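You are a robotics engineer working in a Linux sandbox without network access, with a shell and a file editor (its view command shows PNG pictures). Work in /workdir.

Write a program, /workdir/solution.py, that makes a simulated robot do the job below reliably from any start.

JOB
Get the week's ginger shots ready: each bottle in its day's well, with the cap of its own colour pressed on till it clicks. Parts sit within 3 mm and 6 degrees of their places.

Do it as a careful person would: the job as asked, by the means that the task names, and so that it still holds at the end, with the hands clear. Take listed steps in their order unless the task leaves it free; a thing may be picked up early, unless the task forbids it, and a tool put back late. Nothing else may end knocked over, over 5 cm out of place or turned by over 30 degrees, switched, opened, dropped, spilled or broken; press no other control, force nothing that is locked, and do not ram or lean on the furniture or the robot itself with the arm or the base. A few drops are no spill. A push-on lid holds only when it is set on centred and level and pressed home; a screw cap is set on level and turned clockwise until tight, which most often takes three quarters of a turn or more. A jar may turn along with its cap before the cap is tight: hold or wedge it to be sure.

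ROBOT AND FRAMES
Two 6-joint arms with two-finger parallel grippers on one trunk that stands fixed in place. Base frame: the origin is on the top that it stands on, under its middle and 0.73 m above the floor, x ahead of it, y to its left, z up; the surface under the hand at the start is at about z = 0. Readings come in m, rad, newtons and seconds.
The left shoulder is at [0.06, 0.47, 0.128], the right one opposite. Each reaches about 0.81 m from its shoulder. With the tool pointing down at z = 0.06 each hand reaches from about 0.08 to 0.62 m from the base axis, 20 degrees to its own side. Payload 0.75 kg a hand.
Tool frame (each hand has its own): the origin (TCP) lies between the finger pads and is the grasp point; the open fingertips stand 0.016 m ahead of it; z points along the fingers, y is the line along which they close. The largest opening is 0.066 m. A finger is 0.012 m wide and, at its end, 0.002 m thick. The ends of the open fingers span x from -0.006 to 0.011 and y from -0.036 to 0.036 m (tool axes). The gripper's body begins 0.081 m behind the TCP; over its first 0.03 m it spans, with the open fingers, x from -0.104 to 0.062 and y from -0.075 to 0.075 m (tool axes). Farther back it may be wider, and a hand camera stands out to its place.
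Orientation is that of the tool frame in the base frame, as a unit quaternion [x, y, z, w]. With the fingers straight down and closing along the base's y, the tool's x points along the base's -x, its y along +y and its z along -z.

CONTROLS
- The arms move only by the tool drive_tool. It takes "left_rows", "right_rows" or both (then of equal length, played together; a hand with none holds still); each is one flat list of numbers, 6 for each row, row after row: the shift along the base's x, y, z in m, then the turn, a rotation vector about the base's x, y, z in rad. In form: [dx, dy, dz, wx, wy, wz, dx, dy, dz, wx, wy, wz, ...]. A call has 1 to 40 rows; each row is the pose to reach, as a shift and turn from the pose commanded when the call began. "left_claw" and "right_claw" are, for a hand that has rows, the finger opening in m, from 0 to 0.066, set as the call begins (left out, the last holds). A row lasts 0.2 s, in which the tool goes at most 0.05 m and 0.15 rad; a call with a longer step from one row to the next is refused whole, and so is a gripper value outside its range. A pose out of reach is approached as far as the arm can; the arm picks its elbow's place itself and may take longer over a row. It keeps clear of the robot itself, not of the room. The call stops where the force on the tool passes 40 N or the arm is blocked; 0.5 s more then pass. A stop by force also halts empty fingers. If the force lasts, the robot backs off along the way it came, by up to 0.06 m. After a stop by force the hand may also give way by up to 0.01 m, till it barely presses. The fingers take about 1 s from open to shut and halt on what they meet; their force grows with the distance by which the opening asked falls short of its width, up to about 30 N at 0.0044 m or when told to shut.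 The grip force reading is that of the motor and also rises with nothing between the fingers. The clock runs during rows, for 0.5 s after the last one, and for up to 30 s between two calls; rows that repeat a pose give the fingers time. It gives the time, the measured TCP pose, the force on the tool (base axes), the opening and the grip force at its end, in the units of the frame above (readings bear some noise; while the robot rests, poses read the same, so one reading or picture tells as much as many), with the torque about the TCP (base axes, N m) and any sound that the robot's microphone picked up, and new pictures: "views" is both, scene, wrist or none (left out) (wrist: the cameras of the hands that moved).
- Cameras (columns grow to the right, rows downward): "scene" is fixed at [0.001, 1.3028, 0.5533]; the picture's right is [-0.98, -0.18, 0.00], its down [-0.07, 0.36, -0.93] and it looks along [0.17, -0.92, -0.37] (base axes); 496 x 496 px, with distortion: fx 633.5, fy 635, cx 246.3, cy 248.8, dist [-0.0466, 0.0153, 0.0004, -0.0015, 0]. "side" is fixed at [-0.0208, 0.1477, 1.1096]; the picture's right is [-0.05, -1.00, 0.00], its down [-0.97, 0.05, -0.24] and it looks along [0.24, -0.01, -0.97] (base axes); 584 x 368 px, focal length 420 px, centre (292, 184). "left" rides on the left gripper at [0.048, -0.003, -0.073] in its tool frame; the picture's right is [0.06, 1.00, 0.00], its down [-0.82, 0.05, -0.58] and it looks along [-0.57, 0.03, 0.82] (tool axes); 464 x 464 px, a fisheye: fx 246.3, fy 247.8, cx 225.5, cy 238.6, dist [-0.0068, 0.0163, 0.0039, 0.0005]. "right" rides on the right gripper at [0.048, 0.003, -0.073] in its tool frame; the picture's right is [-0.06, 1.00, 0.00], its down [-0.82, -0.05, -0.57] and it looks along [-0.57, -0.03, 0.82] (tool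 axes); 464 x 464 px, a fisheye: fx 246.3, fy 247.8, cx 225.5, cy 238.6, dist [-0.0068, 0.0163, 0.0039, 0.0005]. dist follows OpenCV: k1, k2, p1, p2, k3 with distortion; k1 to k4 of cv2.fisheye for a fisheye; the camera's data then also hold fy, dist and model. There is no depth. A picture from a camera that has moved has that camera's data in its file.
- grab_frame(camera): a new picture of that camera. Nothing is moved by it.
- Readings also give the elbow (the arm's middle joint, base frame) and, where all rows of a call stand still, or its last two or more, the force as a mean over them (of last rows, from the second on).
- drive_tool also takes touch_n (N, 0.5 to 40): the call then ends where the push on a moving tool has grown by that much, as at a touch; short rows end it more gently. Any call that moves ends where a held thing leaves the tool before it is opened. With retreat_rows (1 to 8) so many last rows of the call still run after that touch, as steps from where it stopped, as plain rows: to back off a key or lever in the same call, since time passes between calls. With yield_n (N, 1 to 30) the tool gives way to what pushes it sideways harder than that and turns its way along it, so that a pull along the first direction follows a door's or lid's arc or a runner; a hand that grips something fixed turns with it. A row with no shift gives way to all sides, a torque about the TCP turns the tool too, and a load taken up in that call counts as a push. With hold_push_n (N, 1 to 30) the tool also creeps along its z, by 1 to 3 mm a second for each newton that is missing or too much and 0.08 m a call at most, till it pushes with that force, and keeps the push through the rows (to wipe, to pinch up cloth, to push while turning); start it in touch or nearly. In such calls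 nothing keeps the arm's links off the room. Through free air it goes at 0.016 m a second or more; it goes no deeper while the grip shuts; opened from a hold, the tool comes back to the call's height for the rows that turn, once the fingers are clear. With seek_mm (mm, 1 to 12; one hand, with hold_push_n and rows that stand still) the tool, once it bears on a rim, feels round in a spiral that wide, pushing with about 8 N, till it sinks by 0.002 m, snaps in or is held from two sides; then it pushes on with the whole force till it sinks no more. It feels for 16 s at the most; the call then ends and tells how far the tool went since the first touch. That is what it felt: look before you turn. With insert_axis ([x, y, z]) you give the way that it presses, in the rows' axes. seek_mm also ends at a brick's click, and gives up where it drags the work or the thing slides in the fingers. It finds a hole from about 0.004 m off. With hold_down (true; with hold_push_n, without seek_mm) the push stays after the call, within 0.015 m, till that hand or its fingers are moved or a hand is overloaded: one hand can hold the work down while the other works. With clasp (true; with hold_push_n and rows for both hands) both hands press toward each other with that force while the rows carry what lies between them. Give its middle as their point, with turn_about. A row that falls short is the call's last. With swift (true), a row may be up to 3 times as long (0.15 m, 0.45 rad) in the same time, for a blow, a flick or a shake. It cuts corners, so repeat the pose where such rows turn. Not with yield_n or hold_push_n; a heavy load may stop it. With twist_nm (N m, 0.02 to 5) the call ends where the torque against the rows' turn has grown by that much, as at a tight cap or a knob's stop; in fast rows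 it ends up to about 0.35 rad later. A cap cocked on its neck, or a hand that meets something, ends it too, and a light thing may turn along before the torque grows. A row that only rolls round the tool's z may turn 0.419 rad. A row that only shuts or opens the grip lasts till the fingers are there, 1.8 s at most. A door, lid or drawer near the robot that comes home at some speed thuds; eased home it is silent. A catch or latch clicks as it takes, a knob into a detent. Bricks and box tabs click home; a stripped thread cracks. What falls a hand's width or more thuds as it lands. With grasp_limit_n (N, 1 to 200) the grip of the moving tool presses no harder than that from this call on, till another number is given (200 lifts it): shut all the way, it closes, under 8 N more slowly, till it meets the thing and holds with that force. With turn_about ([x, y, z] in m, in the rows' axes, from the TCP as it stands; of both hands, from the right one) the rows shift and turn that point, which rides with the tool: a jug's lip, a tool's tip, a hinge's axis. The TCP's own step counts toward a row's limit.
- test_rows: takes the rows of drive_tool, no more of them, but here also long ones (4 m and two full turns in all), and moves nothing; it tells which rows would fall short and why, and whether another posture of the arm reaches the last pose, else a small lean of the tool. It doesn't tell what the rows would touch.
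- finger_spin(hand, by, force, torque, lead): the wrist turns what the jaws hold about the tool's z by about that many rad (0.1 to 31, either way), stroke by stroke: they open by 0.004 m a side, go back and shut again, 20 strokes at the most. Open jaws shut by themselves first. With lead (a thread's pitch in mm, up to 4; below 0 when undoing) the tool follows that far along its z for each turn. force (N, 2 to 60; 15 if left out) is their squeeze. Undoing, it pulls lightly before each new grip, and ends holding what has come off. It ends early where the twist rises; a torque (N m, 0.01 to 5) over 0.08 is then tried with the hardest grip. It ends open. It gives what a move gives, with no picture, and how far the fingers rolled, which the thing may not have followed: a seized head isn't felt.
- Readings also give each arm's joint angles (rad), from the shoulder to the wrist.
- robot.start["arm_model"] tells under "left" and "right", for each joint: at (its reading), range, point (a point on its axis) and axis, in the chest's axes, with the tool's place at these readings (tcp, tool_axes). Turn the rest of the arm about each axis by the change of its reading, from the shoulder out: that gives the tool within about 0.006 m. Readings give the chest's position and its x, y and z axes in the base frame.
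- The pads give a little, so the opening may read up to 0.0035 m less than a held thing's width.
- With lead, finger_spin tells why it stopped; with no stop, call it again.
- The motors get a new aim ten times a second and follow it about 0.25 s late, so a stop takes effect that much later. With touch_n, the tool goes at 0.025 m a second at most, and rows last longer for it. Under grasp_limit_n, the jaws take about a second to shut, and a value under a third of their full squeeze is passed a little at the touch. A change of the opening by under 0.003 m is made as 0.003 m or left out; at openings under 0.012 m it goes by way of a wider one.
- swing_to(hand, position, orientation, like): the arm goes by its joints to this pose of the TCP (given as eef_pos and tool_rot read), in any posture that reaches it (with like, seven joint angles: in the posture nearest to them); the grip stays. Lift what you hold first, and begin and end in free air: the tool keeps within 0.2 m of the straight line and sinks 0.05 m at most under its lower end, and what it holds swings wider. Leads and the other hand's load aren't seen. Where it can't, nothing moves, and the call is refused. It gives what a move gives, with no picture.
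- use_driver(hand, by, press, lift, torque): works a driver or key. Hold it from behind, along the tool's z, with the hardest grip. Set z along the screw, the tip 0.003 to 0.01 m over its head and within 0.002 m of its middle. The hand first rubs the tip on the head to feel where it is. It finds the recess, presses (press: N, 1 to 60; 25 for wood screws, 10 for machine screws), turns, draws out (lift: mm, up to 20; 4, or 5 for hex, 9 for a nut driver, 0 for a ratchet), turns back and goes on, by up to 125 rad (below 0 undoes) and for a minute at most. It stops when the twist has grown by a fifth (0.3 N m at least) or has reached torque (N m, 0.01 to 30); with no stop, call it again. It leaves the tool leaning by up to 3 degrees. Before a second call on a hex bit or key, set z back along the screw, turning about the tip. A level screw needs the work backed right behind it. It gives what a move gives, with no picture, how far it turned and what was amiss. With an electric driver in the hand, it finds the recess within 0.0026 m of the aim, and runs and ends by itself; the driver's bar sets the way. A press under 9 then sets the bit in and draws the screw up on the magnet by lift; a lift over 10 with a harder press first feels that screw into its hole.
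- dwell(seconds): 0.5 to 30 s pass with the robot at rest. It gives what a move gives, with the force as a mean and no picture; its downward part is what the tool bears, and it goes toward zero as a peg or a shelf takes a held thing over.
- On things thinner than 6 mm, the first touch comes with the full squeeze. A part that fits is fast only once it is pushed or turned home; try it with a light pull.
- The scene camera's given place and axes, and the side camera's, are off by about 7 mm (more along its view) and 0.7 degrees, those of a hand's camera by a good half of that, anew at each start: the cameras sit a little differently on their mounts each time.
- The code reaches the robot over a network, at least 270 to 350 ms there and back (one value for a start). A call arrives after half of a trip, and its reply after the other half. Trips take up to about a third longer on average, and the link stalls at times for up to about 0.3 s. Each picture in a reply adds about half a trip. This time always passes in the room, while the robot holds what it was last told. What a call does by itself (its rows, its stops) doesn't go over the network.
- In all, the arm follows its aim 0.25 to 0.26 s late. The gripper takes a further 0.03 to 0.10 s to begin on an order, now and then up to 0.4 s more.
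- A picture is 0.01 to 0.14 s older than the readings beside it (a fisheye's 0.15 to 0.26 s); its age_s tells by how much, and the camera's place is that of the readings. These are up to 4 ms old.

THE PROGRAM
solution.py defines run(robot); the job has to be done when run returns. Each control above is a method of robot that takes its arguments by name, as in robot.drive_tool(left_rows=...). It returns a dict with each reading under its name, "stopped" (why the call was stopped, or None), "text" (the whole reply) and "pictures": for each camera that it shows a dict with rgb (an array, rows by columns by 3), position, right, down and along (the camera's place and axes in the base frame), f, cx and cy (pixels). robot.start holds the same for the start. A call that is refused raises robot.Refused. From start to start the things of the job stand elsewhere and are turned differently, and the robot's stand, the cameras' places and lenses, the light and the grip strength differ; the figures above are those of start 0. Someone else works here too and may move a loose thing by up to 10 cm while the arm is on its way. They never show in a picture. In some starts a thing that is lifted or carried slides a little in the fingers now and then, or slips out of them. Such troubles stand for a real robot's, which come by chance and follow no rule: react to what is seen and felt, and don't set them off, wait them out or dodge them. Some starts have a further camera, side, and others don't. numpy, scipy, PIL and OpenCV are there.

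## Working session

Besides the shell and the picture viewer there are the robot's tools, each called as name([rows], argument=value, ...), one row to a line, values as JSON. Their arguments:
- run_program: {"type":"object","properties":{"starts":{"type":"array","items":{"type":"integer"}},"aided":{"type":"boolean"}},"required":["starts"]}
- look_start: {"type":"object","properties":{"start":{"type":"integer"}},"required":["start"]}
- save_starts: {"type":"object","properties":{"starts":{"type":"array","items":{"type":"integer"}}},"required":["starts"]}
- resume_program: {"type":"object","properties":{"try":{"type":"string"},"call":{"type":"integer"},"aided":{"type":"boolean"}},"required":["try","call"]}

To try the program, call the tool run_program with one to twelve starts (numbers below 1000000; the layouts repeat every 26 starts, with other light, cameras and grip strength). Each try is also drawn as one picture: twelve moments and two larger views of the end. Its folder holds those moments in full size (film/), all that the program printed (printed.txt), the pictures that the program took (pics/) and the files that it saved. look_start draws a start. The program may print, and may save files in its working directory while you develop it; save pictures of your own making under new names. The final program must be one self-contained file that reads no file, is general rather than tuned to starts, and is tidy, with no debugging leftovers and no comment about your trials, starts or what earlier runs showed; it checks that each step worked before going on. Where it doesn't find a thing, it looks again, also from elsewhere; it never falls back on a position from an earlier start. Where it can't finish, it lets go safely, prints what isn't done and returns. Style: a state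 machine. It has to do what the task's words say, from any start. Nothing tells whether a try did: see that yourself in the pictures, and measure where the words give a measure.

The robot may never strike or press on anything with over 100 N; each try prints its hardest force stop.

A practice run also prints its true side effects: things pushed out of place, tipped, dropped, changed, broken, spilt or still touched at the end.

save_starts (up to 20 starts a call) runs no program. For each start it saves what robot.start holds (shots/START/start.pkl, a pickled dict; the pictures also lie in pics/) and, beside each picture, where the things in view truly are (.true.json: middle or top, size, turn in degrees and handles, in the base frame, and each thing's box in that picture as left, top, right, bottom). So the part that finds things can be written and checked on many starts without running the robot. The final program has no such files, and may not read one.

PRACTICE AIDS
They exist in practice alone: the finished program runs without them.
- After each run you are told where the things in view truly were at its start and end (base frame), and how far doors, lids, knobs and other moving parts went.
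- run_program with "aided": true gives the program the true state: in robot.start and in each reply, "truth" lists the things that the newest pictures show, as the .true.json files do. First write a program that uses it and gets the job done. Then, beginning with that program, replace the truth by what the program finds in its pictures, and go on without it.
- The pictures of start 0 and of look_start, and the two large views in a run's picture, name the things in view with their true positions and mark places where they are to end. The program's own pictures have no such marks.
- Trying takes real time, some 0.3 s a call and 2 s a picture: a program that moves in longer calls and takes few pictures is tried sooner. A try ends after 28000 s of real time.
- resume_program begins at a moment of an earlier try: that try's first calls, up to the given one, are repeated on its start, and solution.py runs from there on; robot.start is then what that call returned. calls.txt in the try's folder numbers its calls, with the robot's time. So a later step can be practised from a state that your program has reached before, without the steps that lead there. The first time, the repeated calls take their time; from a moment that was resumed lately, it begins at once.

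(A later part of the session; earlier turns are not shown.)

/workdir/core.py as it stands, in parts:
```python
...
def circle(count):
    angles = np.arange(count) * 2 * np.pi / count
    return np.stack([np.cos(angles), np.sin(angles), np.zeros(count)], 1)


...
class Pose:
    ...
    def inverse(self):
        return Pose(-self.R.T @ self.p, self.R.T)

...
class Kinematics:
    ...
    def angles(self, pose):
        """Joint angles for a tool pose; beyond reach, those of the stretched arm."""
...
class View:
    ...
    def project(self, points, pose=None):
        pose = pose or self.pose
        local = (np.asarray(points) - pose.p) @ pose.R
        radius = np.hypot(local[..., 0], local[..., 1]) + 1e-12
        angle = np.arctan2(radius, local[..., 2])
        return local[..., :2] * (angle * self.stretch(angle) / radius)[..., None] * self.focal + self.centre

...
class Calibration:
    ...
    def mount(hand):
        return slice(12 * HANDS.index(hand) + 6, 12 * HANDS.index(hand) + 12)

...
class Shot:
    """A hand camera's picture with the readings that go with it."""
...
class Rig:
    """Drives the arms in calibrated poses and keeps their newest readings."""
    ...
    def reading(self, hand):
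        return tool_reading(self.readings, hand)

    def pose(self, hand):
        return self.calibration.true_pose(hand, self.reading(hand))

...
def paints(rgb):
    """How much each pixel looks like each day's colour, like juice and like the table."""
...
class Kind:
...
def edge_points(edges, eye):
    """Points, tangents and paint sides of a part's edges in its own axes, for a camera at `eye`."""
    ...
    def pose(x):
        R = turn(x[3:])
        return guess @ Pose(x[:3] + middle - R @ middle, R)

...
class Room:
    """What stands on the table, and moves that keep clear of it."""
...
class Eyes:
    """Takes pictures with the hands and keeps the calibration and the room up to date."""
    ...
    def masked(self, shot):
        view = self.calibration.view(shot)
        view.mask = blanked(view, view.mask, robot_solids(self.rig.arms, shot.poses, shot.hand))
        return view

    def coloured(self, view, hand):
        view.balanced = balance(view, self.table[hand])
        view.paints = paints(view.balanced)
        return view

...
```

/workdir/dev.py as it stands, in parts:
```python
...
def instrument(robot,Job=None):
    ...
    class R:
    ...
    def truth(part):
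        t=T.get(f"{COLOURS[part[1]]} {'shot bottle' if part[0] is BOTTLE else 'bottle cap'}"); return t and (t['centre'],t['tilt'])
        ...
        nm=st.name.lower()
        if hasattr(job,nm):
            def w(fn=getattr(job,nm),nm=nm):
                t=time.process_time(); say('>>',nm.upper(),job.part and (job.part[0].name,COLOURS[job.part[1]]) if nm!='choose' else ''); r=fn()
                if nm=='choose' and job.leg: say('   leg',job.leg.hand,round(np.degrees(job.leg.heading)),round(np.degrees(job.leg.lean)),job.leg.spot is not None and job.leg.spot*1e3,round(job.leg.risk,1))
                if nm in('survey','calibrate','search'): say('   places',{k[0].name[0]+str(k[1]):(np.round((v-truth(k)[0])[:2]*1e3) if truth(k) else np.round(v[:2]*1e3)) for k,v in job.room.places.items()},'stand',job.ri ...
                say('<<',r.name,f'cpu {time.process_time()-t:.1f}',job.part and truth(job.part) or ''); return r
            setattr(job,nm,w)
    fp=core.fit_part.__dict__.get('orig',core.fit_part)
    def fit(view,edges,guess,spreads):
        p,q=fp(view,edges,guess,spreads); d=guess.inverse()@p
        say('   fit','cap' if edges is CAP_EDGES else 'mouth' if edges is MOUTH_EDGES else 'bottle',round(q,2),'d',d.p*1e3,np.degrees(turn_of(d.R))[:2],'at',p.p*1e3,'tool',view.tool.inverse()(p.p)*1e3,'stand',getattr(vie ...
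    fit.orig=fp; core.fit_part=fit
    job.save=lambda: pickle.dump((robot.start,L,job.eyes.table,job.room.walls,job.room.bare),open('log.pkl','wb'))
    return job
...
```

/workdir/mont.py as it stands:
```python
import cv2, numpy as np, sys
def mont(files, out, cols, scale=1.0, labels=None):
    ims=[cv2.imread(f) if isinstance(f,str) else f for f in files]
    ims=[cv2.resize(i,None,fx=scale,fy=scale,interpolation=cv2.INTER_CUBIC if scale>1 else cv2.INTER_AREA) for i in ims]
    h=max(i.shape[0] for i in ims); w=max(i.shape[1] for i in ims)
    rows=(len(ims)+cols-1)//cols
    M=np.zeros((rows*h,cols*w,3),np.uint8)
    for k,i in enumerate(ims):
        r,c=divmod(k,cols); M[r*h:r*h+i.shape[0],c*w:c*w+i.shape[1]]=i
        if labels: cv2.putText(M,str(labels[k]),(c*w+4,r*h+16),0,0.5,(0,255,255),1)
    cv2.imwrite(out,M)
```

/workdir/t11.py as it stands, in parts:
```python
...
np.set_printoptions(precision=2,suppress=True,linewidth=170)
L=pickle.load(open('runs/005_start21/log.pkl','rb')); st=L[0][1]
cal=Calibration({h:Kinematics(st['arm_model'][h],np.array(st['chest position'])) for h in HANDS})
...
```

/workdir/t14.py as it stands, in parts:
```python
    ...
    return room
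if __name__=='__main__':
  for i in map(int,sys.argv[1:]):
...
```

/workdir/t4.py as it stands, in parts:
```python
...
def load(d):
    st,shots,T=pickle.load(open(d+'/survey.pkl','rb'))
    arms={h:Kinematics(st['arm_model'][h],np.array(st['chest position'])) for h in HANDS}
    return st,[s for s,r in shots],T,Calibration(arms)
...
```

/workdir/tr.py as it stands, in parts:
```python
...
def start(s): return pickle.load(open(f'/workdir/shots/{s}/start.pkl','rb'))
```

```bash
cd /workdir; python - <<'EOF'
s=open('dev.py').read()
s=s.replace("    fp=core.fit_part","""    drv=job.rig.drive; job.M=[]
    def drive(hand,aims,claw=None,**o):
        ok=drv(hand,aims,claw,**o); a=job.rig.arms[hand]; r=job.rig.readings
        job.M.append((R.n,hand,ok,a.angles(aims[-1]),a.angles(job.rig.reading(hand)),r[hand+'_force'],r[hand+'_ft_torque'],r[hand+'_joint angles'],job.load is not None)); return ok
    job.rig.drive=drive
    fp=core.fit_part""").replace("job.room.walls,job.room.bare),open('log.pkl','wb'))","job.room.walls,job.room.bare),open('log.pkl','wb')) or pickle.dump((robot.start['arm_model'],job.M),open('moves.pkl','wb'))")
s=s.replace("{k[0].name[0]+str(k[1]):(np.round((v-truth(k)[0])[:2]*1e3) if truth(k) else np.round(v[:2]*1e3)) for k,v in job.room.places.items()}","' '.join(k[0].name[0]+str(k[1])+':%d,%d'%tuple((v-(truth(k) or [0])[0])[:2]*1e3) for k,v in sorted(job.room.places.items(),key=lambda i:(i[0][0].name,i[0][1])))")
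open('dev.py','w').write(s)
EOF
cat > lg.py <<'EOF'
import pickle,sys,glob
from core import *
from mont import mont
np.set_printoptions(precision=2,suppress=True,linewidth=170)
class Fake:
    def __init__(s,st): s.start=st
class Log:
    def __init__(s,d):
        s.st,s.L,s.table,s.walls,s.bare=pickle.load(open(d+'/log.pkl','rb')); s.rig=Rig(Fake(s.st)); s.room=Room(s.rig); s.eyes=Eyes(s.rig,s.room); s.eyes.table=s.table
        s.N={e[0]:i for i,e in enumerate(s.L)}
    def view(s,n):
        i=s.N[n]; _,h,part,r,x,ld=s.L[i]; s.rig.calibration.x=s.L[min(i+1,len(s.L)-1)][4].copy(); s.rig.readings=r
        v=s.eyes.coloured(s.eyes.masked(Shot(h,r)),h); v.tool=v.pose@v.mount.inverse(); v.load=ld; v.part=part; v.T={t['name']:t for t in r.get('truth') or []}; v.hand=h; return v
COLS=np.array([(.85,.14,.08),(1,.5,0),(1,1,1),(.1,.6,.1),(.1,.4,.8),(.5,.1,.7),(.1,.1,.1),(1,.9,0),(.4,.55,.55)])
def pim(v): return np.uint8(np.clip(v.paints@COLS+(1-v.paints.sum(2))[...,None]*[1,0,1],0,1)*255*(.6+.4*v.mask[...,None]))[...,::-1].copy()
def draw(v,edges,pose,k=3,w=60,hh=85):
    im=cv2.resize(np.uint8(np.clip(v.balanced[...,::-1]*230,0,255)),None,fx=k,fy=k,interpolation=cv2.INTER_CUBIC)
    px=v.project(pose(edge_points(edges,pose.inverse()(v.pose.p))[0]))
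    for p in px: cv2.circle(im,(int(p[0]*k+k/2),int(p[1]*k+k/2)),1,(255,255,0),-1)
    u,y=((px.max(0)+px.min(0))/2).astype(int); return im[max(y-hh,0)*k:(y+hh)*k,max(u-w,0)*k:(u+w)*k]
if __name__=='__main__':
    g=Log(sys.argv[1]); ns=[int(a) for a in sys.argv[2:] if a.isdigit()]; V=[g.view(n) for n in ns]
    ims=[v.rgb[:370,:,::-1].copy() for v in V]
    if 'p' in sys.argv: ims+=[pim(v)[:370] for v in V]
    mont(ims,'v/a.png',min(4,len(ns)),.9,ns*2)
EOF
d=runs/009_start0; grep -B3 -A1 '^<< CHOOSE' $d/log.txt | grep -A3 '^>> APPROACH' | grep -v '^--' | cut -c1-130; grep -A3 '^>> APPROACH' $d/log.txt | grep -c . ; awk '/^>> APPROACH/{a=$0} /PIC/{p=$1} /^<< (CHOOSE|SEARCH)/{if(a)print a,p} /^<</{a=""}' $d/log.txt; grep 'fit ' $d/log.txt | awk '{print $2,$3}' | sort | awk '{a[$1]=a[$1]" "$2} END{for(k in a)print k,a[k]}'
```

```text
>> APPROACH ('bottle', 'red')
  61 150.2 l n6 tip [348.9 515.4 139.9] F [1.1, -0.1, 3.3] op 0.0659   
  62 151.3 l n1 tip [348.8 515.4 139.7] F [1.2, 0.5, 2.3] op 0.0659   PIC
<< CHOOSE cpu 0.1 ([0.347, 0.518, 0.041], 0)
>> APPROACH ('bottle', 'black')
  410 684.7 l n10 tip [474.5 343.4 138.1] F [-7.7, 2.9, -1.8] op 0.0656   
  411 685.7 l n1 tip [474.6 343.3 138.2] F [-7.3, 2.2, -2.1] op 0.0656   PIC
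<< CHOOSE cpu 0.1 ([0.479, 0.351, 0.041], 0)
>> APPROACH ('cap', 'black')
  851 1366.5 r n2 tip [171.   38.5 135.4] F [1.0, 7.9, -0.3] op 0.0659   
  852 1367.5 r n1 tip [170.9  38.4 135.5] F [1.7, 7.0, 0.0] op 0.0659   PIC
<< CHOOSE cpu 0.1 ([0.119, 0.004, 0.009], 0)
99
>> APPROACH ('bottle', 'red') 62
>> APPROACH ('bottle', 'black') 411
>> APPROACH ('cap', 'black') 852
cap  0.43 0.64 0.75 0.76 0.82 0.85 0.86 0.86 0.86 0.89 0.89 0.91 0.91 0.93 0.95 0.95 0.95 0.97 0.97 0.97 0.97 0.97 0.97 0.97 0.97 0.98 0.98 0.98 1.0 1.0 1.0 1.0
mouth  0.77 0.88 0.89 0.89 0.94 0.97 0.97 0.97 0.98 0.98 1.0 1.0 1.0 1.0
bottle  0.56 0.57 0.59 0.61 0.62 0.65 0.65 0.66 0.73 0.73 0.74 0.74 0.75 0.76 0.76 0.77 0.79 0.8 0.82 0.83 0.83 0.83 0.86 0.87 0.88 0.88 0.89 0.93 0.94 0.96 0.98
```

```bash
cd /workdir && ls && wc -l src/*.py && cat src/a_base.py src/b_cal.py
```

```text
__pycache__
build.sh
cal.pkl
cal1.py
cal2.py
cal3.py
camlib.py
cols.pkl
core.py
dev.py
devlib.py
exp.py
fing.pkl
fing1.py
fr.py
fr2.py
kin.py
lay.py
lg.py
mont.py
o1.txt
o2.txt
pics
runs
shots
show.py
solution.py
src
standfit.py
start0
surveys.pkl
t1.py
t10.py
t11.py
t12.py
t13.py
t14.py
t2.py
t3.py
t4.py
t5.py
t6.py
t7.py
t8.py
t9.py
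tr.py
v
  267 src/a_base.py
  261 src/b_cal.py
  107 src/c_rig.py
  190 src/d_see.py
   85 src/d_shape.py
  233 src/e_room.py
   82 src/f_eyes.py
  345 src/g_job.py
 1570 total
"""Ginger shots: stand each bottle in its day's well, then press its own cap on.

The hand cameras calibrate both arms on the fingertips and on the stand, find the
parts, and guide every pick and every placing.  A state machine runs the job.
"""
import itertools
from dataclasses import dataclass
from enum import Enum, auto

import cv2
import numpy as np
from scipy import ndimage
from scipy.optimize import linear_sum_assignment
from scipy.spatial.distance import cdist
from scipy.spatial.transform import Rotation

HANDS = ("left", "right")
COLOURS = ("red", "orange", "white", "green", "blue", "purple", "black")
DAYS = ("MON", "TUE", "WED", "THU", "FRI", "SAT", "SUN")
UP = np.array([0.0, 0.0, 1.0])

# The parts (m).  The stand's x runs from MON to SUN.
STAND_HALF = (0.175, 0.043)
STAND_TOP = 0.036
WELL_PITCH, WELL_Y, WELL_RADIUS, WELL_FLOOR = 0.048, 0.011, 0.0185, 0.012
TAG_Y, TAG_HALF = -0.027, (0.0204, 0.0098)
BOTTLE_HEIGHT, BOTTLE_RADIUS, NECK_RADIUS = 0.081, 0.0165, 0.010
CAP_HEIGHT, CAP_RADIUS, CAP_SEAT = 0.018, 0.0135, 0.080

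# The gripper (m, tool axes).
OPEN = 0.066
FINGERTIP = np.array([0.0034, 0.0, 0.0162])


# ---------------------------------------------------------------- geometry

def turn(vector):
    return Rotation.from_rotvec(vector).as_matrix()


def turn_of(matrix):
    return Rotation.from_matrix(matrix).as_rotvec()


def about_z(angle):
    c, s = np.cos(angle), np.sin(angle)
    return np.array([[c, -s, 0], [s, c, 0], [0, 0, 1.0]])


def about_y(angle):
    c, s = np.cos(angle), np.sin(angle)
    return np.array([[c, 0, s], [0, 1.0, 0], [-s, 0, c]])


def wrap(angle):
    return (angle + np.pi) % (2 * np.pi) - np.pi


def norm(vectors):
    return np.linalg.norm(vectors, axis=-1)


def unit(vectors):
    return vectors / (norm(vectors)[..., None] + 1e-12)


def at_height(point, z):
    return np.array([point[0], point[1], z])


def circle(count):
    angles = np.arange(count) * 2 * np.pi / count
    return np.stack([np.cos(angles), np.sin(angles), np.zeros(count)], 1)


def hand_axes(heading, lean=0.0):
    """Fingers down, the camera looking toward `heading`; `lean` tips the fingers that way."""
    return about_z(heading) @ about_y(np.pi - lean)


@dataclass
class Pose:
    p: np.ndarray
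    R: np.ndarray

    def __matmul__(self, other):
        return Pose(self.R @ other.p + self.p, self.R @ other.R)

    def __call__(self, points):
        return np.asarray(points) @ self.R.T + self.p

    def inverse(self):
        return Pose(-self.R.T @ self.p, self.R.T)

    def nudged(self, step):
        """Shifted by step[:3] and turned about its own origin by step[3:]."""
        return Pose(self.p + step[:3], turn(step[3:]) @ self.R)

    def shifted(self, shift):
        return Pose(self.p + shift, self.R)

    def step_to(self, other):
        return np.r_[other.p - self.p, turn_of(other.R @ self.R.T)]


def jacobian(function, size, step=1e-5):
    base = function(np.zeros(size))
    return base, np.stack([(function(e) - base) / step for e in np.eye(size) * step], -1)


# ---------------------------------------------------------------- kinematics

class Kinematics:
    """One arm's chain, from the robot's own arm model."""
    JOINTS = [0, 1, 3, 4, 5, 6]

    def __init__(self, model, chest):
        self.points = np.array(model["point"])[self.JOINTS] + chest
        self.axes = unit(np.array(model["axis"])[self.JOINTS])
        self.limits = np.array(model["range"])[self.JOINTS]
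        self.tool = Pose(np.array(model["tcp"]) + chest,
                         Rotation.from_matrix(np.array(model["tool_axes"]).T).as_matrix())
        self.tool, self.points, self.axes = self.chain(-np.array(model["at"])[self.JOINTS])
        self.shoulder = self.points[1]
        upper = self.points[2] - self.shoulder
        self.upper, self.crank = norm(upper), np.arctan2(upper[0], upper[2])
        self.fore = norm(self.points[4] - self.points[2])
        self.hand = norm(self.tool.p - self.points[4])
        self.signs = np.sign(self.axes.sum(1))

    def chain(self, q):
        """The tool's pose and the joints' points and axes at the angles q."""
        link, points, axes = Pose(np.zeros(3), np.eye(3)), [], []
        for point, axis, R in zip(self.points, self.axes, turn(self.axes * np.c_[q])):
            points.append(link(point))
            axes.append(link.R @ axis)
            link = link @ Pose(point - R @ point, R)
        return link @ self.tool, np.array(points), np.array(axes)

    def wrist(self, pose):
        return pose.p - self.hand * pose.R[:, 2]

    def bearing(self, point):
        return np.arctan2(point[1] - self.shoulder[1], point[0] - self.shoulder[0])

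    def angles(self, pose):
        """Joint angles for a tool pose; beyond reach, those of the stretched arm."""
        x, y, z = self.wrist(pose) - self.shoulder
        radius, span = np.hypot(x, y), np.sqrt(x * x + y * y + z * z)
        cosine = (self.upper ** 2 + span ** 2 - self.fore ** 2) / (2 * self.upper * span)
        upper = np.arctan2(radius, z) - np.arccos(np.clip(cosine, -1, 1))
        fore = np.arctan2(radius - self.upper * np.sin(upper), z - self.upper * np.cos(upper))
        waist = np.arctan2(y, x)
        R = (about_z(waist) @ about_y(fore)).T @ pose.R
        return self.signs * np.array([
            waist, upper - self.crank, fore - upper + self.crank, np.arctan2(R[1, 2], R[0, 2]),
            np.arccos(np.clip(R[2, 2], -1, 1)), np.arctan2(R[2, 1], -R[2, 0])])

    def slack(self, pose):
        """How far (m) the pose lies inside the arm's reach; below zero if it is outside."""
        q = self.angles(pose)
        joints = np.minimum(q - self.limits[:, 0], self.limits[:, 1] - q).min()
        return min(self.upper + self.fore - norm(self.wrist(pose) - self.shoulder), 0.2 * joints)


# ---------------------------------------------------------------- pictures

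class View:
    """A hand camera's picture with the pose that it was taken from."""

    def __init__(self, picture, pose):
        self.picture, self.pose, self.rgb = picture, pose, picture["rgb"]
        self.focal = np.array([picture["f"], picture.get("fy", picture["f"])])
        self.centre = np.array([picture["cx"], picture["cy"]])
        self.dist = np.array(picture["dist"])

    def stretch(self, angle):
        k, square = self.dist, angle * angle
        return 1 + square * (k[0] + square * (k[1] + square * (k[2] + square * k[3])))

    def project(self, points, pose=None):
        pose = pose or self.pose
        local = (np.asarray(points) - pose.p) @ pose.R
        radius = np.hypot(local[..., 0], local[..., 1]) + 1e-12
        angle = np.arctan2(radius, local[..., 2])
        return local[..., :2] * (angle * self.stretch(angle) / radius)[..., None] * self.focal + self.centre

    def rays(self, pixels):
        plane = (np.asarray(pixels, float) - self.centre) / self.focal
        angle = seen = norm(plane) + 1e-12
        for _ in range(5):
            angle = seen / self.stretch(angle)
        local = np.concatenate([plane * (np.sin(angle) / seen)[..., None], np.cos(angle)[..., None]], -1)
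        return local @ self.pose.R.T

    def on_level(self, pixels, z):
        rays = self.rays(pixels)
        return self.pose.p + rays * ((z - self.pose.p[2]) / np.minimum(rays[..., 2], -1e-3))[..., None]


def stated_pose(picture):
    axes = np.array([picture["right"], picture["down"], picture["along"]]).T
    return Pose(np.array(picture["position"], float), Rotation.from_matrix(axes).as_matrix())


def sample(image, pixels):
    """The image's values at any array of pixel positions; zero outside."""
    pixels = np.asarray(pixels, np.float32)
    grid = pixels.reshape(-1, pixels.shape[-2], 2)
    values = cv2.remap(image, grid, None, cv2.INTER_LINEAR)
    return values.reshape(pixels.shape[:-1] + image.shape[2:])


def smooth(image, sigma=0.7):
    return cv2.GaussianBlur(np.asarray(image, np.float32), (0, 0), sigma)


def picture_normals(view, points, tangents, outward, pose=None):
    """Pixels of edge points and the edges' normals in the picture, on the `outward` side."""
    pixels = view.project(points, pose)
    along = view.project(points + 1e-4 * tangents, pose) - pixels
    normals = unit(np.stack([along[:, 1], -along[:, 0]], 1))
    side = ((view.project(points + 1e-4 * outward, pose) - pixels) * normals).sum(1)
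    return pixels, normals * np.where(side < 0, -1.0, 1.0)[:, None]


def find_edges(image, pixels, normals, reach, least):
    """Where the image rises most along each normal, within `reach` pixels, and if by enough.

    In a colour image it is the change from the colour at one end to that at the other that counts.
    """
    steps = np.arange(-reach - 1, reach + 1.01, 0.5)
    profile = sample(image, pixels[:, None] + steps[:, None] * normals[:, None])
    if profile.ndim == 3:
        way = unit(profile[:, -2:].mean(1) - profile[:, :2].mean(1)) / (profile.mean((1, 2))[:, None] + 0.02)
        profile = (profile * way[:, None]).sum(2)
    rise, steps, rows = profile[:, 4:] - profile[:, :-4], steps[2:-2], np.arange(len(pixels))
    best = np.clip(np.argmax(rise * (1 - 0.4 * (steps / reach) ** 2), 1), 1, len(steps) - 2)
    for _ in range(2):
        best = best + (rise[rows, best + 1] > rise[rows, best]) - (rise[rows, best - 1] > rise[rows, best])
        best = np.clip(best, 1, len(steps) - 2)
    before, peak, after = rise[rows, best - 1], rise[rows, best], rise[rows, best + 1]
    found = (peak >= before) & (peak >= after) & (peak > least)
    offset = steps[best] + found * 0.25 * (before - after) / np.minimum(before - 2 * peak + after, -1e-6)
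    return pixels + offset[:, None] * normals, found


def fit_edges(locate, search, start, prior, reaches, noise=0.5):
    """Fits a model to edges, robustly and under a Gaussian prior about zero.

    locate(x) gives the model's pixels; search(x, reach) gives the edges found near them,
    their normals, which were found and which were in view.  Returns x, its covariance,
    which points fit and which were in view.
    """
    x, weight_of_prior = np.array(start, float), np.linalg.inv(prior)
    for reach in reaches:
        edges, normals, found, visible = search(x, reach)
        for _ in range(3):
            misfit, J = jacobian(lambda e: ((locate(x + e) - edges) * normals).sum(1), len(x))
            weights = (found & visible) / (1 + (misfit / (0.3 * reach)) ** 2) ** 2 / noise ** 2
            information = J.T @ (J * weights[:, None]) + weight_of_prior
            x = x - np.linalg.solve(information, J.T @ (weights * misfit) + weight_of_prior @ x)
    return x, np.linalg.inv(information), found & visible & (abs(misfit) < 1.0), visible


def spread(*sigmas):
    return np.diag(np.square(np.hstack(sigmas)))


# ---------------------------------------------------------------- fingers

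def finger_edges(opening):
    """Points along both fingers' outlines in tool axes, with tangents and outward normals."""
    near, far = np.array([0.0084, 0.0002, 0.0166]), np.array([-0.0016, -0.0001, 0.0158])
    near_way, far_way = np.array([0.187, 0.480, -1]), np.array([-0.368, 0.104, -1])
    lines = [(near, near_way, np.linspace(0.003, 0.03, 12), (1, 0, 0)),
             (near, far - near, np.linspace(0.2, 0.8, 5), (0, -1, 0)),
             (far, far_way, np.linspace(0.003, 0.045, 14), (0, -1, 0))]
    rows = np.array([(start + t * way + [0, opening / 2, 0], way, out) for start, way, ts, out in lines for t in ts])
    rows = np.concatenate([rows, rows * [1, -1, 1]])
    return rows[:, 0], rows[:, 1], rows[:, 2]


def hand_mask(view, mount, opening):
    """1 where the picture shows the room, 0 where it shows the hand or the lens's rim."""
    height, width = view.rgb.shape[:2]
    mask = np.zeros((height, width), np.uint8)
    cv2.circle(mask, tuple(int(c) for c in view.centre), 278, 1, -1)
    outline = np.array([[0.0084, 0, 0.0166], [0.014, 0.0145, -0.013], [0.019, 0.026, -0.028],
                        [0.026, 0.040, -0.030], [0.03, 0.09, -0.035], [-0.02, 0.09, -0.09],
                        [-0.04, 0.006, -0.09], [-0.03, 0.006, -0.05], [-0.0016, 0, 0.0158]])
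    outline = np.concatenate([np.linspace(a, b, 6) for a, b in zip(outline, np.roll(outline, -1, 0))])
    for side in (1, -1):
        pixels = view.project((outline + [0, opening / 2, 0]) * [1, side, 1], mount)
        cv2.fillPoly(mask, [pixels.round().astype(np.int32)], 0)
    mask[int(0.85 * height):] = 0
    return cv2.erode(mask, np.ones((5, 5)), borderValue=0).astype(np.float32)


# ---------------------------------------------------------------- the stand

def well_centre(day, z):
    return np.array([(day - 3) * WELL_PITCH, WELL_Y, z])


def stand_edges():
    """The stand's edges in its own axes: points, normals toward the marble, blur shift, day."""
    rows = []
    for day in range(7):
        centre = well_centre(day, STAND_TOP)
        rows += [(*(centre + WELL_RADIUS * n), *n, 0.46, day) for n in circle(20)]
        for side in (-1, 1) if COLOURS[day] != "white" else ():
            rows += [(centre[0] + t * TAG_HALF[0], TAG_Y + side * TAG_HALF[1], STAND_TOP + 0.001,
                      0, side, 0, 0, -1) for t in np.linspace(-0.8, 0.8, 6)]
            rows += [(centre[0] + side * TAG_HALF[0], TAG_Y + t * TAG_HALF[1], STAND_TOP + 0.001,
                      side, 0, 0, 0, -1) for t in (-0.5, 0, 0.5)]
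    for side in (-1, 1):
        rows += [(t, side * STAND_HALF[1], STAND_TOP, 0, -side, 0, 0.2, -2) for t in np.linspace(-0.165, 0.165, 24)]
        rows += [(side * STAND_HALF[0], t, STAND_TOP, -side, 0, 0, 0.2, -2) for t in np.linspace(-0.035, 0.035, 8)]
    rows = np.array(rows)
    return rows[:, :3], rows[:, 3:6], rows[:, 6], rows[:, 7].astype(int)


STAND_EDGES = stand_edges()


def stand_grid(cell, margin=0):
    long, wide = round(0.18 / cell) + margin, round(0.048 / cell) + margin
    return np.meshgrid(np.arange(-long, long + 1) * cell, np.arange(-wide, wide + 1) * cell)


def stand_template(cell):
    """The stand from above in rough colours."""
    x, y = stand_grid(cell)
    template = np.zeros(x.shape + (3,), np.float32) + np.float32([0.85, 0.72, 0.55])
    template[(abs(x) < STAND_HALF[0]) & (abs(y) < STAND_HALF[1])] = 0.85
    tags = [(0.85, 0.1, 0.1), (0.95, 0.45, 0.05), (0.9, 0.9, 0.9), (0.15, 0.55, 0.15),
            (0.15, 0.35, 0.75), (0.45, 0.15, 0.65), (0.15, 0.15, 0.15)]
    for day, colour in enumerate(tags):
        along = x - well_centre(day, 0)[0]
        template[np.hypot(along, y - WELL_Y) < WELL_RADIUS] = 0.3
        template[(abs(along) < TAG_HALF[0]) & (abs(y - TAG_Y) < TAG_HALF[1])] = colour
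    return smooth(template)


def contrast_features(rgb):
    """Brightness and two colour contrasts; the colours count for more."""
    r, g, b = np.moveaxis(np.log(np.maximum(rgb, 0) + 0.15), -1, 0)
    return np.stack([(r + g + b) / 3, 1.2 * (r - g), 1.2 * (g - b)], -1).astype(np.float32)


def hidden_by(eye, points, cylinders):
    """Which points lie behind upright cylinders (x, y, bottom, top, radius) as seen from the eye."""
    hidden = np.zeros(points.shape[:-1], bool)
    way = points - eye
    for x, y, bottom, top, radius in cylinders:
        first, last = (np.clip((z - eye[2]) / np.minimum(way[..., 2], -1e-6), 0, 1) for z in (top, bottom))
        to_axis = np.array([x, y]) - eye[:2]
        nearest = np.clip(way[..., :2] @ to_axis / ((way[..., :2] ** 2).sum(-1) + 1e-12), first, last)
        hidden |= (last > first) & (norm(nearest[..., None] * way[..., :2] - to_axis) < radius)
    return hidden


def match_stand(view, guess, distance, angles, cylinders=(), cell=0.003):
    """The best match of the stand's top within `distance` of a guess: (score, pose)."""
    template, cells = contrast_features(stand_template(cell)), int(distance / cell)
    x, y = stand_grid(cell, cells)
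    grid, best = np.dstack([x, y, np.full(x.shape, STAND_TOP)]), (0.0, guess)
    features = contrast_features(smooth(view.rgb, cell / 0.004) / np.percentile(view.rgb[:200].max(2), 80) * 0.85)
    ones = np.ones(template.shape[:2], np.float32)

    def sums(image, kernel):
        return cv2.matchTemplate(np.ascontiguousarray(image), np.ascontiguousarray(kernel), cv2.TM_CCORR)

    for angle in angles:
        frame = Pose(guess.p, about_z(angle) @ guess.R)
        points = frame(grid)
        pixels = view.project(points)
        seen = np.float32((sample(view.mask, pixels) > 0.99) & ~hidden_by(view.pose.p, points, cylinders))
        patch = sample(features, pixels) * seen[..., None]
        count = np.maximum(sums(seen, ones), 1)
        cross, power_a, power_b = sums(patch, template), sums((patch ** 2).sum(2), ones), sums(seen, (template ** 2).sum(2))
        for channel in range(3):
            a, b = sums(patch[..., channel], ones), sums(seen, template[..., channel])
            cross, power_a, power_b = cross - a * b / count, power_a - a * a / count, power_b - b * b / count
        score = cross / np.sqrt(np.maximum(power_a * power_b, 1.0)) * (count / ones.size) ** 0.25
        row, column = np.unravel_index(np.argmax(score), score.shape)
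        if score[row, column] > best[0]:
            best = score[row, column], Pose(frame(np.array([column - cells, row - cells, 0]) * cell), frame.R)
    return best


def fit_stand(view, stand, prior, start, filled, cylinders, reaches):
    """The correction to the camera's pose that lays the stand's edges onto the picture."""
    points, normals, blur, day = STAND_EDGES
    points, normals = stand(points), normals @ stand.R.T
    tangents, image = np.cross(UP, normals), smooth(view.rgb.min(2))
    eye = view.pose.p + start[:3]
    usable = ~np.isin(day, filled) & ~hidden_by(eye, points, cylinders)
    usable &= (day != -2) | (((eye - points) * normals).sum(1) > 0.002)

    def search(x, reach):
        pixels, across = picture_normals(view, points, tangents, normals, view.pose.nudged(x))
        edges, found = find_edges(image, pixels, across, reach, 8)
        return edges + blur[:, None] * across, across, found, usable & (sample(view.mask, pixels) > 0.99)

    return fit_edges(lambda x: view.project(points, view.pose.nudged(x)), search, start, prior, reaches)


# ---------------------------------------------------------------- calibration

class Calibration:
    """A Kalman filter over each arm's joint offsets and camera mount, and the stand's place."""
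    JOINT_SPREAD = np.radians([0.8, 0.7, 0.7, 2.2, 1.0, 2.8])
    MOUNT_SPREAD = np.r_[0.003, 0.003, 0.005, [0.005] * 3]
    JITTER = spread([0.0005] * 3, [0.002] * 3)
    STAND = slice(24, 27)

    def __init__(self, arms):
        self.arms = arms
        self.x = np.zeros(27)
        self.P = spread(*[self.JOINT_SPREAD, self.MOUNT_SPREAD] * 2, [1.0] * 3)

    @staticmethod
    def joints(hand):
        return slice(12 * HANDS.index(hand), 12 * HANDS.index(hand) + 6)

    @staticmethod
    def mount(hand):
        return slice(12 * HANDS.index(hand) + 6, 12 * HANDS.index(hand) + 12)

    def stand(self, x=None):
        px, py, yaw = (self.x if x is None else x)[self.STAND]
        return Pose(np.array([px, py, 0]), about_z(yaw))

    def reset_stand(self, pose):
        self.x[self.STAND] = pose.p[0], pose.p[1], np.arctan2(pose.R[1, 0], pose.R[0, 0])
        self.P[self.STAND, :] = self.P[:, self.STAND] = 0
        self.P[self.STAND, self.STAND] = spread(0.03, 0.03, 0.1)

    def true_pose(self, hand, read, x=None):
        """Where the tool truly is when it reads `read`."""
        arm = self.arms[hand]
        q = arm.angles(read)
        offsets = (self.x if x is None else x)[self.joints(hand)]
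        return arm.chain(q + offsets)[0] @ arm.chain(q)[0].inverse() @ read

    def read_pose(self, hand, true):
        """What the tool reads when it truly is at `true`."""
        return self.true_pose(hand, true, -self.x)

    def camera(self, shot, x=None):
        x = self.x if x is None else x
        return self.true_pose(shot.hand, shot.read, x) @ shot.stated.nudged(x[self.mount(shot.hand)])

    def view(self, shot):
        view = View(shot.picture, self.camera(shot))
        view.mount = shot.stated.nudged(self.x[self.mount(shot.hand)])
        view.mask = hand_mask(view, view.mount, shot.opening)
        return view

    def absorb(self, J, prior, step, posterior):
        gain = self.P @ J.T @ np.linalg.inv(prior)
        self.x += gain @ step
        self.P -= gain @ (prior - posterior) @ gain.T

    def learn_from_fingers(self, shot):
        """Places the camera on its hand by the open fingers' outlines."""
        view, image = self.view(shot), smooth(shot.picture["rgb"].max(2))
        points, tangents, outward = finger_edges(shot.opening)
        across, deep = np.arange(-0.015, 0.016, 0.001), np.arange(-0.015, 0.016, 0.003)
        shifts = np.array(list(itertools.product(across, across, deep))) @ view.mount.R.T
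        pixels = view.project(points - shifts[:, None], view.mount)
        normals = picture_normals(view, points, tangents, outward, view.mount)[1]
        contrast = np.log((sample(image, pixels + 3 * normals) + 30) / (sample(image, pixels - 3 * normals) + 30))
        start = np.r_[shifts[np.argmax(np.minimum(contrast, 0.5).sum(1))], 0, 0, 0]
        J = np.eye(27)[self.mount(shot.hand)]
        prior = J @ self.P @ J.T + spread([0.0005] * 3, [0.002] * 3)

        def search(x, reach):
            pixels, normals = picture_normals(view, points, tangents, outward, view.mount.nudged(x))
            edges, found = find_edges(image, pixels, normals, reach, 12)
            return edges, normals, found, np.ones(len(points), bool)

        step, posterior, good, _ = fit_edges(lambda x: view.project(points, view.mount.nudged(x)), search,
                                             start, prior, (6, 4, 3, 2, 2))
        if good.mean() < 0.75:
            return False
        self.absorb(J, prior, step, posterior)
        return True

    def learn_from_stand(self, shot, view, filled=(), cylinders=(), match=None):
        """Fits the stand in a picture.  If it fits, learns from it and corrects the view's pose."""
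        stand = self.stand()
        active = np.r_[self.joints(shot.hand), self.mount(shot.hand), self.STAND]
        choose = np.eye(27)[active]

        def relative(e):
            x = self.x + e @ choose
            return view.pose.step_to(stand @ self.stand(x).inverse() @ self.camera(shot, x))

        J = jacobian(relative, len(active))[1] @ choose
        prior = J @ self.P @ J.T + self.JITTER
        start = np.zeros(6) if match is None else view.pose.step_to(stand @ match.inverse() @ view.pose)
        step, posterior, good, visible = fit_stand(view, stand, prior, start, filled, cylinders, (5, 4, 3, 2, 2))
        view.fit = good.sum(), visible.sum()
        if good.sum() < 30 or good.sum() < 0.7 * visible.sum():
            return False
        seen_from = stand.inverse() @ view.pose.nudged(step)
        self.absorb(J, prior, step, posterior)
        self.P[self.joints(shot.hand), self.joints(shot.hand)] += spread([0.0004] * 6)
        self.P[self.STAND, self.STAND] += spread(0.0002, 0.0002, 0.0005)
        view.pose = self.stand() @ seen_from
        return True


class Shot:
    """A hand camera's picture with the readings that go with it."""

    def __init__(self, hand, readings):
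        self.hand, self.picture, self.opening = hand, readings["pictures"][hand], readings[hand + "_opening"]
        self.poses = {each: tool_reading(readings, each) for each in HANDS}
        self.read = self.poses[hand]
        self.stated = self.read.inverse() @ stated_pose(self.picture)


def tool_reading(readings, hand):
    return Pose(np.array(readings[hand + "_eef_pos"]), Rotation.from_quat(readings[hand + "_tool_rot"]).as_matrix())
```

```bash
cd /workdir && cat src/c_rig.py src/f_eyes.py
```

```text
# ---------------------------------------------------------------- moving the arms

def side_of(hand):
    return 1 if hand == "left" else -1


def other(hand):
    return HANDS[1 - HANDS.index(hand)]


def stance(tip, heading, lean=0.0):
    """The tool's pose with its fingertips at `tip`."""
    R = hand_axes(heading, lean)
    return Pose(np.asarray(tip, float) - R @ FINGERTIP, R)


def attitude(R):
    """The tool's heading, and its tilt from straight down in its own axes."""
    heading = np.arctan2(-R[0, 1], R[1, 1])
    return heading, turn_of(hand_axes(heading).T @ R)


def line(arm, start, end, stride=0.035):
    """Poses along a straight line, turning the way that keeps the wrist's roll in range."""
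    (first, first_tilt), (last, last_tilt) = attitude(start.R), attitude(end.R)
    before, after = arm.bearing(arm.wrist(start)), arm.bearing(arm.wrist(end))
    swing = wrap(last - after) - wrap(first - before) + wrap(after - before)
    count = int(max(norm(end.p - start.p) / stride, np.hypot(swing, norm(last_tilt - first_tilt)) / 0.125)) + 1
    return [Pose(start.p + t * (end.p - start.p),
                 hand_axes(first + t * swing) @ turn(first_tilt + t * (last_tilt - first_tilt)))
            for t in np.arange(1, count + 1) / count]


class Rig:
    """Drives the arms in calibrated poses and keeps their newest readings."""

    def __init__(self, robot):
        self.robot, self.readings = robot, robot.start
        chest = np.array(robot.start["chest position"])
        self.arms = {hand: Kinematics(robot.start["arm_model"][hand], chest) for hand in HANDS}
        self.calibration = Calibration(self.arms)
        self.aim = {hand: self.reading(hand) for hand in HANDS}
        self.sounds = []

    def reading(self, hand):
        return tool_reading(self.readings, hand)

    def pose(self, hand):
        return self.calibration.true_pose(hand, self.reading(hand))

    def opening(self, hand):
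        return self.readings[hand + "_opening"]

    def drive(self, hand, aims, claw=None, **options):
        """Commands the aims one after another.  False if the arm was stopped on the way."""
        for first in range(0, len(aims), 20):
            part = aims[first:first + 20]
            options[hand + "_rows"] = [float(v) for aim in part for v in self.aim[hand].step_to(aim)]
            if claw is not None and first == 0:
                self.readings = self.robot.drive_tool(**options, **{hand + "_claw": float(claw)})
            else:
                self.readings = self.robot.drive_tool(**options)
            if self.readings.get("heard"):
                self.sounds.append(str(self.readings["heard"]))
            lost = self.readings["stopped"] or norm(self.reading(hand).p - part[-1].p) > 0.06
            self.aim[hand] = self.reading(hand) if lost else part[-1]
            if lost:
                return False
        return True

    def go(self, hand, *poses, stride=0.035, **options):
        """Commands straight lines through the poses; the soft joints leave the tool a little off."""
        aims = [self.aim[hand]]
        for pose in poses:
            aims += line(self.arms[hand], aims[-1], self.calibration.read_pose(hand, pose), stride)
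        return self.drive(hand, aims[1:] + aims[-1:], **options)

    def step(self, hand, step, stride=0.02, **options):
        """Shifts and turns the command by a short step."""
        count = int(max(norm(step[:3]) / stride, norm(step[3:]) / 0.1)) + 1
        aims = [self.aim[hand].nudged(step * min(1, row / count)) for row in range(1, count + 2)]
        return self.drive(hand, aims, **options)

    def close_in(self, hand, pose, **options):
        """Adds to the command what the tool still lacks of a pose near by."""
        return self.step(hand, self.reading(hand).step_to(self.calibration.read_pose(hand, pose)), **options)

    def centre(self, hand, point, target, within=0.0005):
        """Brings a point of the tool over a target with the wrist, which has the least friction."""
        arm = self.arms[hand]
        for _ in range(4):
            pose, aim = self.pose(hand), self.aim[hand]
            error, lever = at_height(target - pose(point), 0), pose(point) - arm.wrist(pose)
            if norm(error) < within:
                break
            swing, tail = np.cross(lever, error) / (lever @ lever), aim.p - arm.wrist(aim)
            self.step(hand, np.r_[turn(swing) @ tail - tail, swing])
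        return norm((target - self.pose(hand)(point))[:2])

    def grip(self, hand, opening):
        self.drive(hand, [self.aim[hand]] * 3, claw=opening)

    def shoot(self, hand):
        self.drive(hand, [self.aim[hand]], views="wrist")
        return Shot(hand, self.readings)


# ---------------------------------------------------------------- keeping track by sight

class Eyes:
    """Takes pictures with the hands and keeps the calibration and the room up to date."""

    def __init__(self, rig, room):
        self.rig, self.room, self.calibration = rig, room, rig.calibration
        self.table = {}

    def masked(self, shot):
        view = self.calibration.view(shot)
        view.mask = blanked(view, view.mask, robot_solids(self.rig.arms, shot.poses, shot.hand))
        return view

    def coloured(self, view, hand):
        view.balanced = balance(view, self.table[hand])
        view.paints = paints(view.balanced)
        return view

    def views(self, shots):
        views = [self.masked(shot) for shot in shots]
        for hand in HANDS:
            if hand not in self.table:
                self.table[hand] = table_colour([view for view, shot in zip(views, shots) if shot.hand == hand])
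        return [self.coloured(view, shot.hand) for view, shot in zip(views, shots)]

    def in_the_way(self):
        return [(*foot[:2], foot[2], foot[2] + 0.088, 0.019) for foot in self.room.bottles()]

    def find_stand(self, shots):
        """Looks for the stand anywhere on the table and takes the place that most pictures agree on."""
        middle, angles = Pose(np.array([0.22, 0, 0]), np.eye(3)), np.radians(np.arange(0, 360, 8))
        matches = [match_stand(self.masked(shot), middle, 0.36, angles, cell=0.006) for shot in shots]

        def support(match):
            apart = np.array([match[1].step_to(pose) for _, pose in matches])
            agree = (norm(apart[:, :3]) < 0.04) & (abs(apart[:, 5]) < 0.2)
            return match[0] + agree @ np.square([score for score, _ in matches])

        self.calibration.reset_stand(max(matches, key=support)[1])
        shots = sorted(shots, key=lambda shot: norm(shot.read.p - self.room.stand.p))
        return sum(self.learn(shot, self.masked(shot), 0.04) for shot in shots) >= 2

    def learn(self, shot, view, distance=0.0):
        """Learns from the stand if the picture shows it, within `distance` of where it should be."""
        stand, match = self.room.stand, None
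        if norm((view.pose.p - stand.p)[:2]) > 0.45:
            return False
        if distance:
            score, match = match_stand(view, stand, distance, np.radians(np.arange(-8, 9, 2)), self.in_the_way())
            if score < 0.4:
                return False
        return self.calibration.learn_from_stand(shot, view, list(self.room.filled), self.in_the_way(), match)

    def look(self, hand, hiding=()):
        """A new view from a hand; `hiding` are the solids that it holds."""
        shot = self.rig.shoot(hand)
        view = self.masked(shot)
        mask, view.mask = view.mask, blanked(view, view.mask, hiding)
        view.shows_stand = self.learn(shot, view)
        view.mask = mask
        view.tool = view.pose @ view.mount.inverse()
        return self.coloured(view, hand)

    def spot(self, views, wanted, centre=None):
        """Finds the wanted parts on the table, or near `centre`, and notes their places."""
        room, found = self.room, {}
        low, high = ((-0.18, -0.68), (0.66, 0.68)) if centre is None else (centre[:2] - 0.16, centre[:2] + 0.16)
        feet = floor_grid(low, high, 0.003 if centre is None else 0.002).reshape(-1, 3)
        feet = feet[room.off_stand(feet, 0.008)]
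        seated = [bottle_solid(room.seat(BOTTLE, day)) for day in room.filled]
        bottles = find_bottles(views, feet, seated) if any(kind is BOTTLE for kind, _ in wanted) else []
        caps = find_caps(views, feet, stand_blocks(room.stand) + seated + [bottle_solid(foot) for foot, _ in bottles])
        for kind, finds in ((BOTTLE, bottles), (CAP, caps)):
            days = [day for each, day in wanted if each is kind]
            for (foot, look), day in itertools.product(finds, days):
                look[day] += 0.25 * (norm(room.places.get((kind, day), np.inf) - foot) < 0.02)
            found.update({(kind, day): foot for day, foot in name_them(finds, days, 0.4 if kind is BOTTLE else 0.6).items()})
        room.places.update(found)
        return found
```

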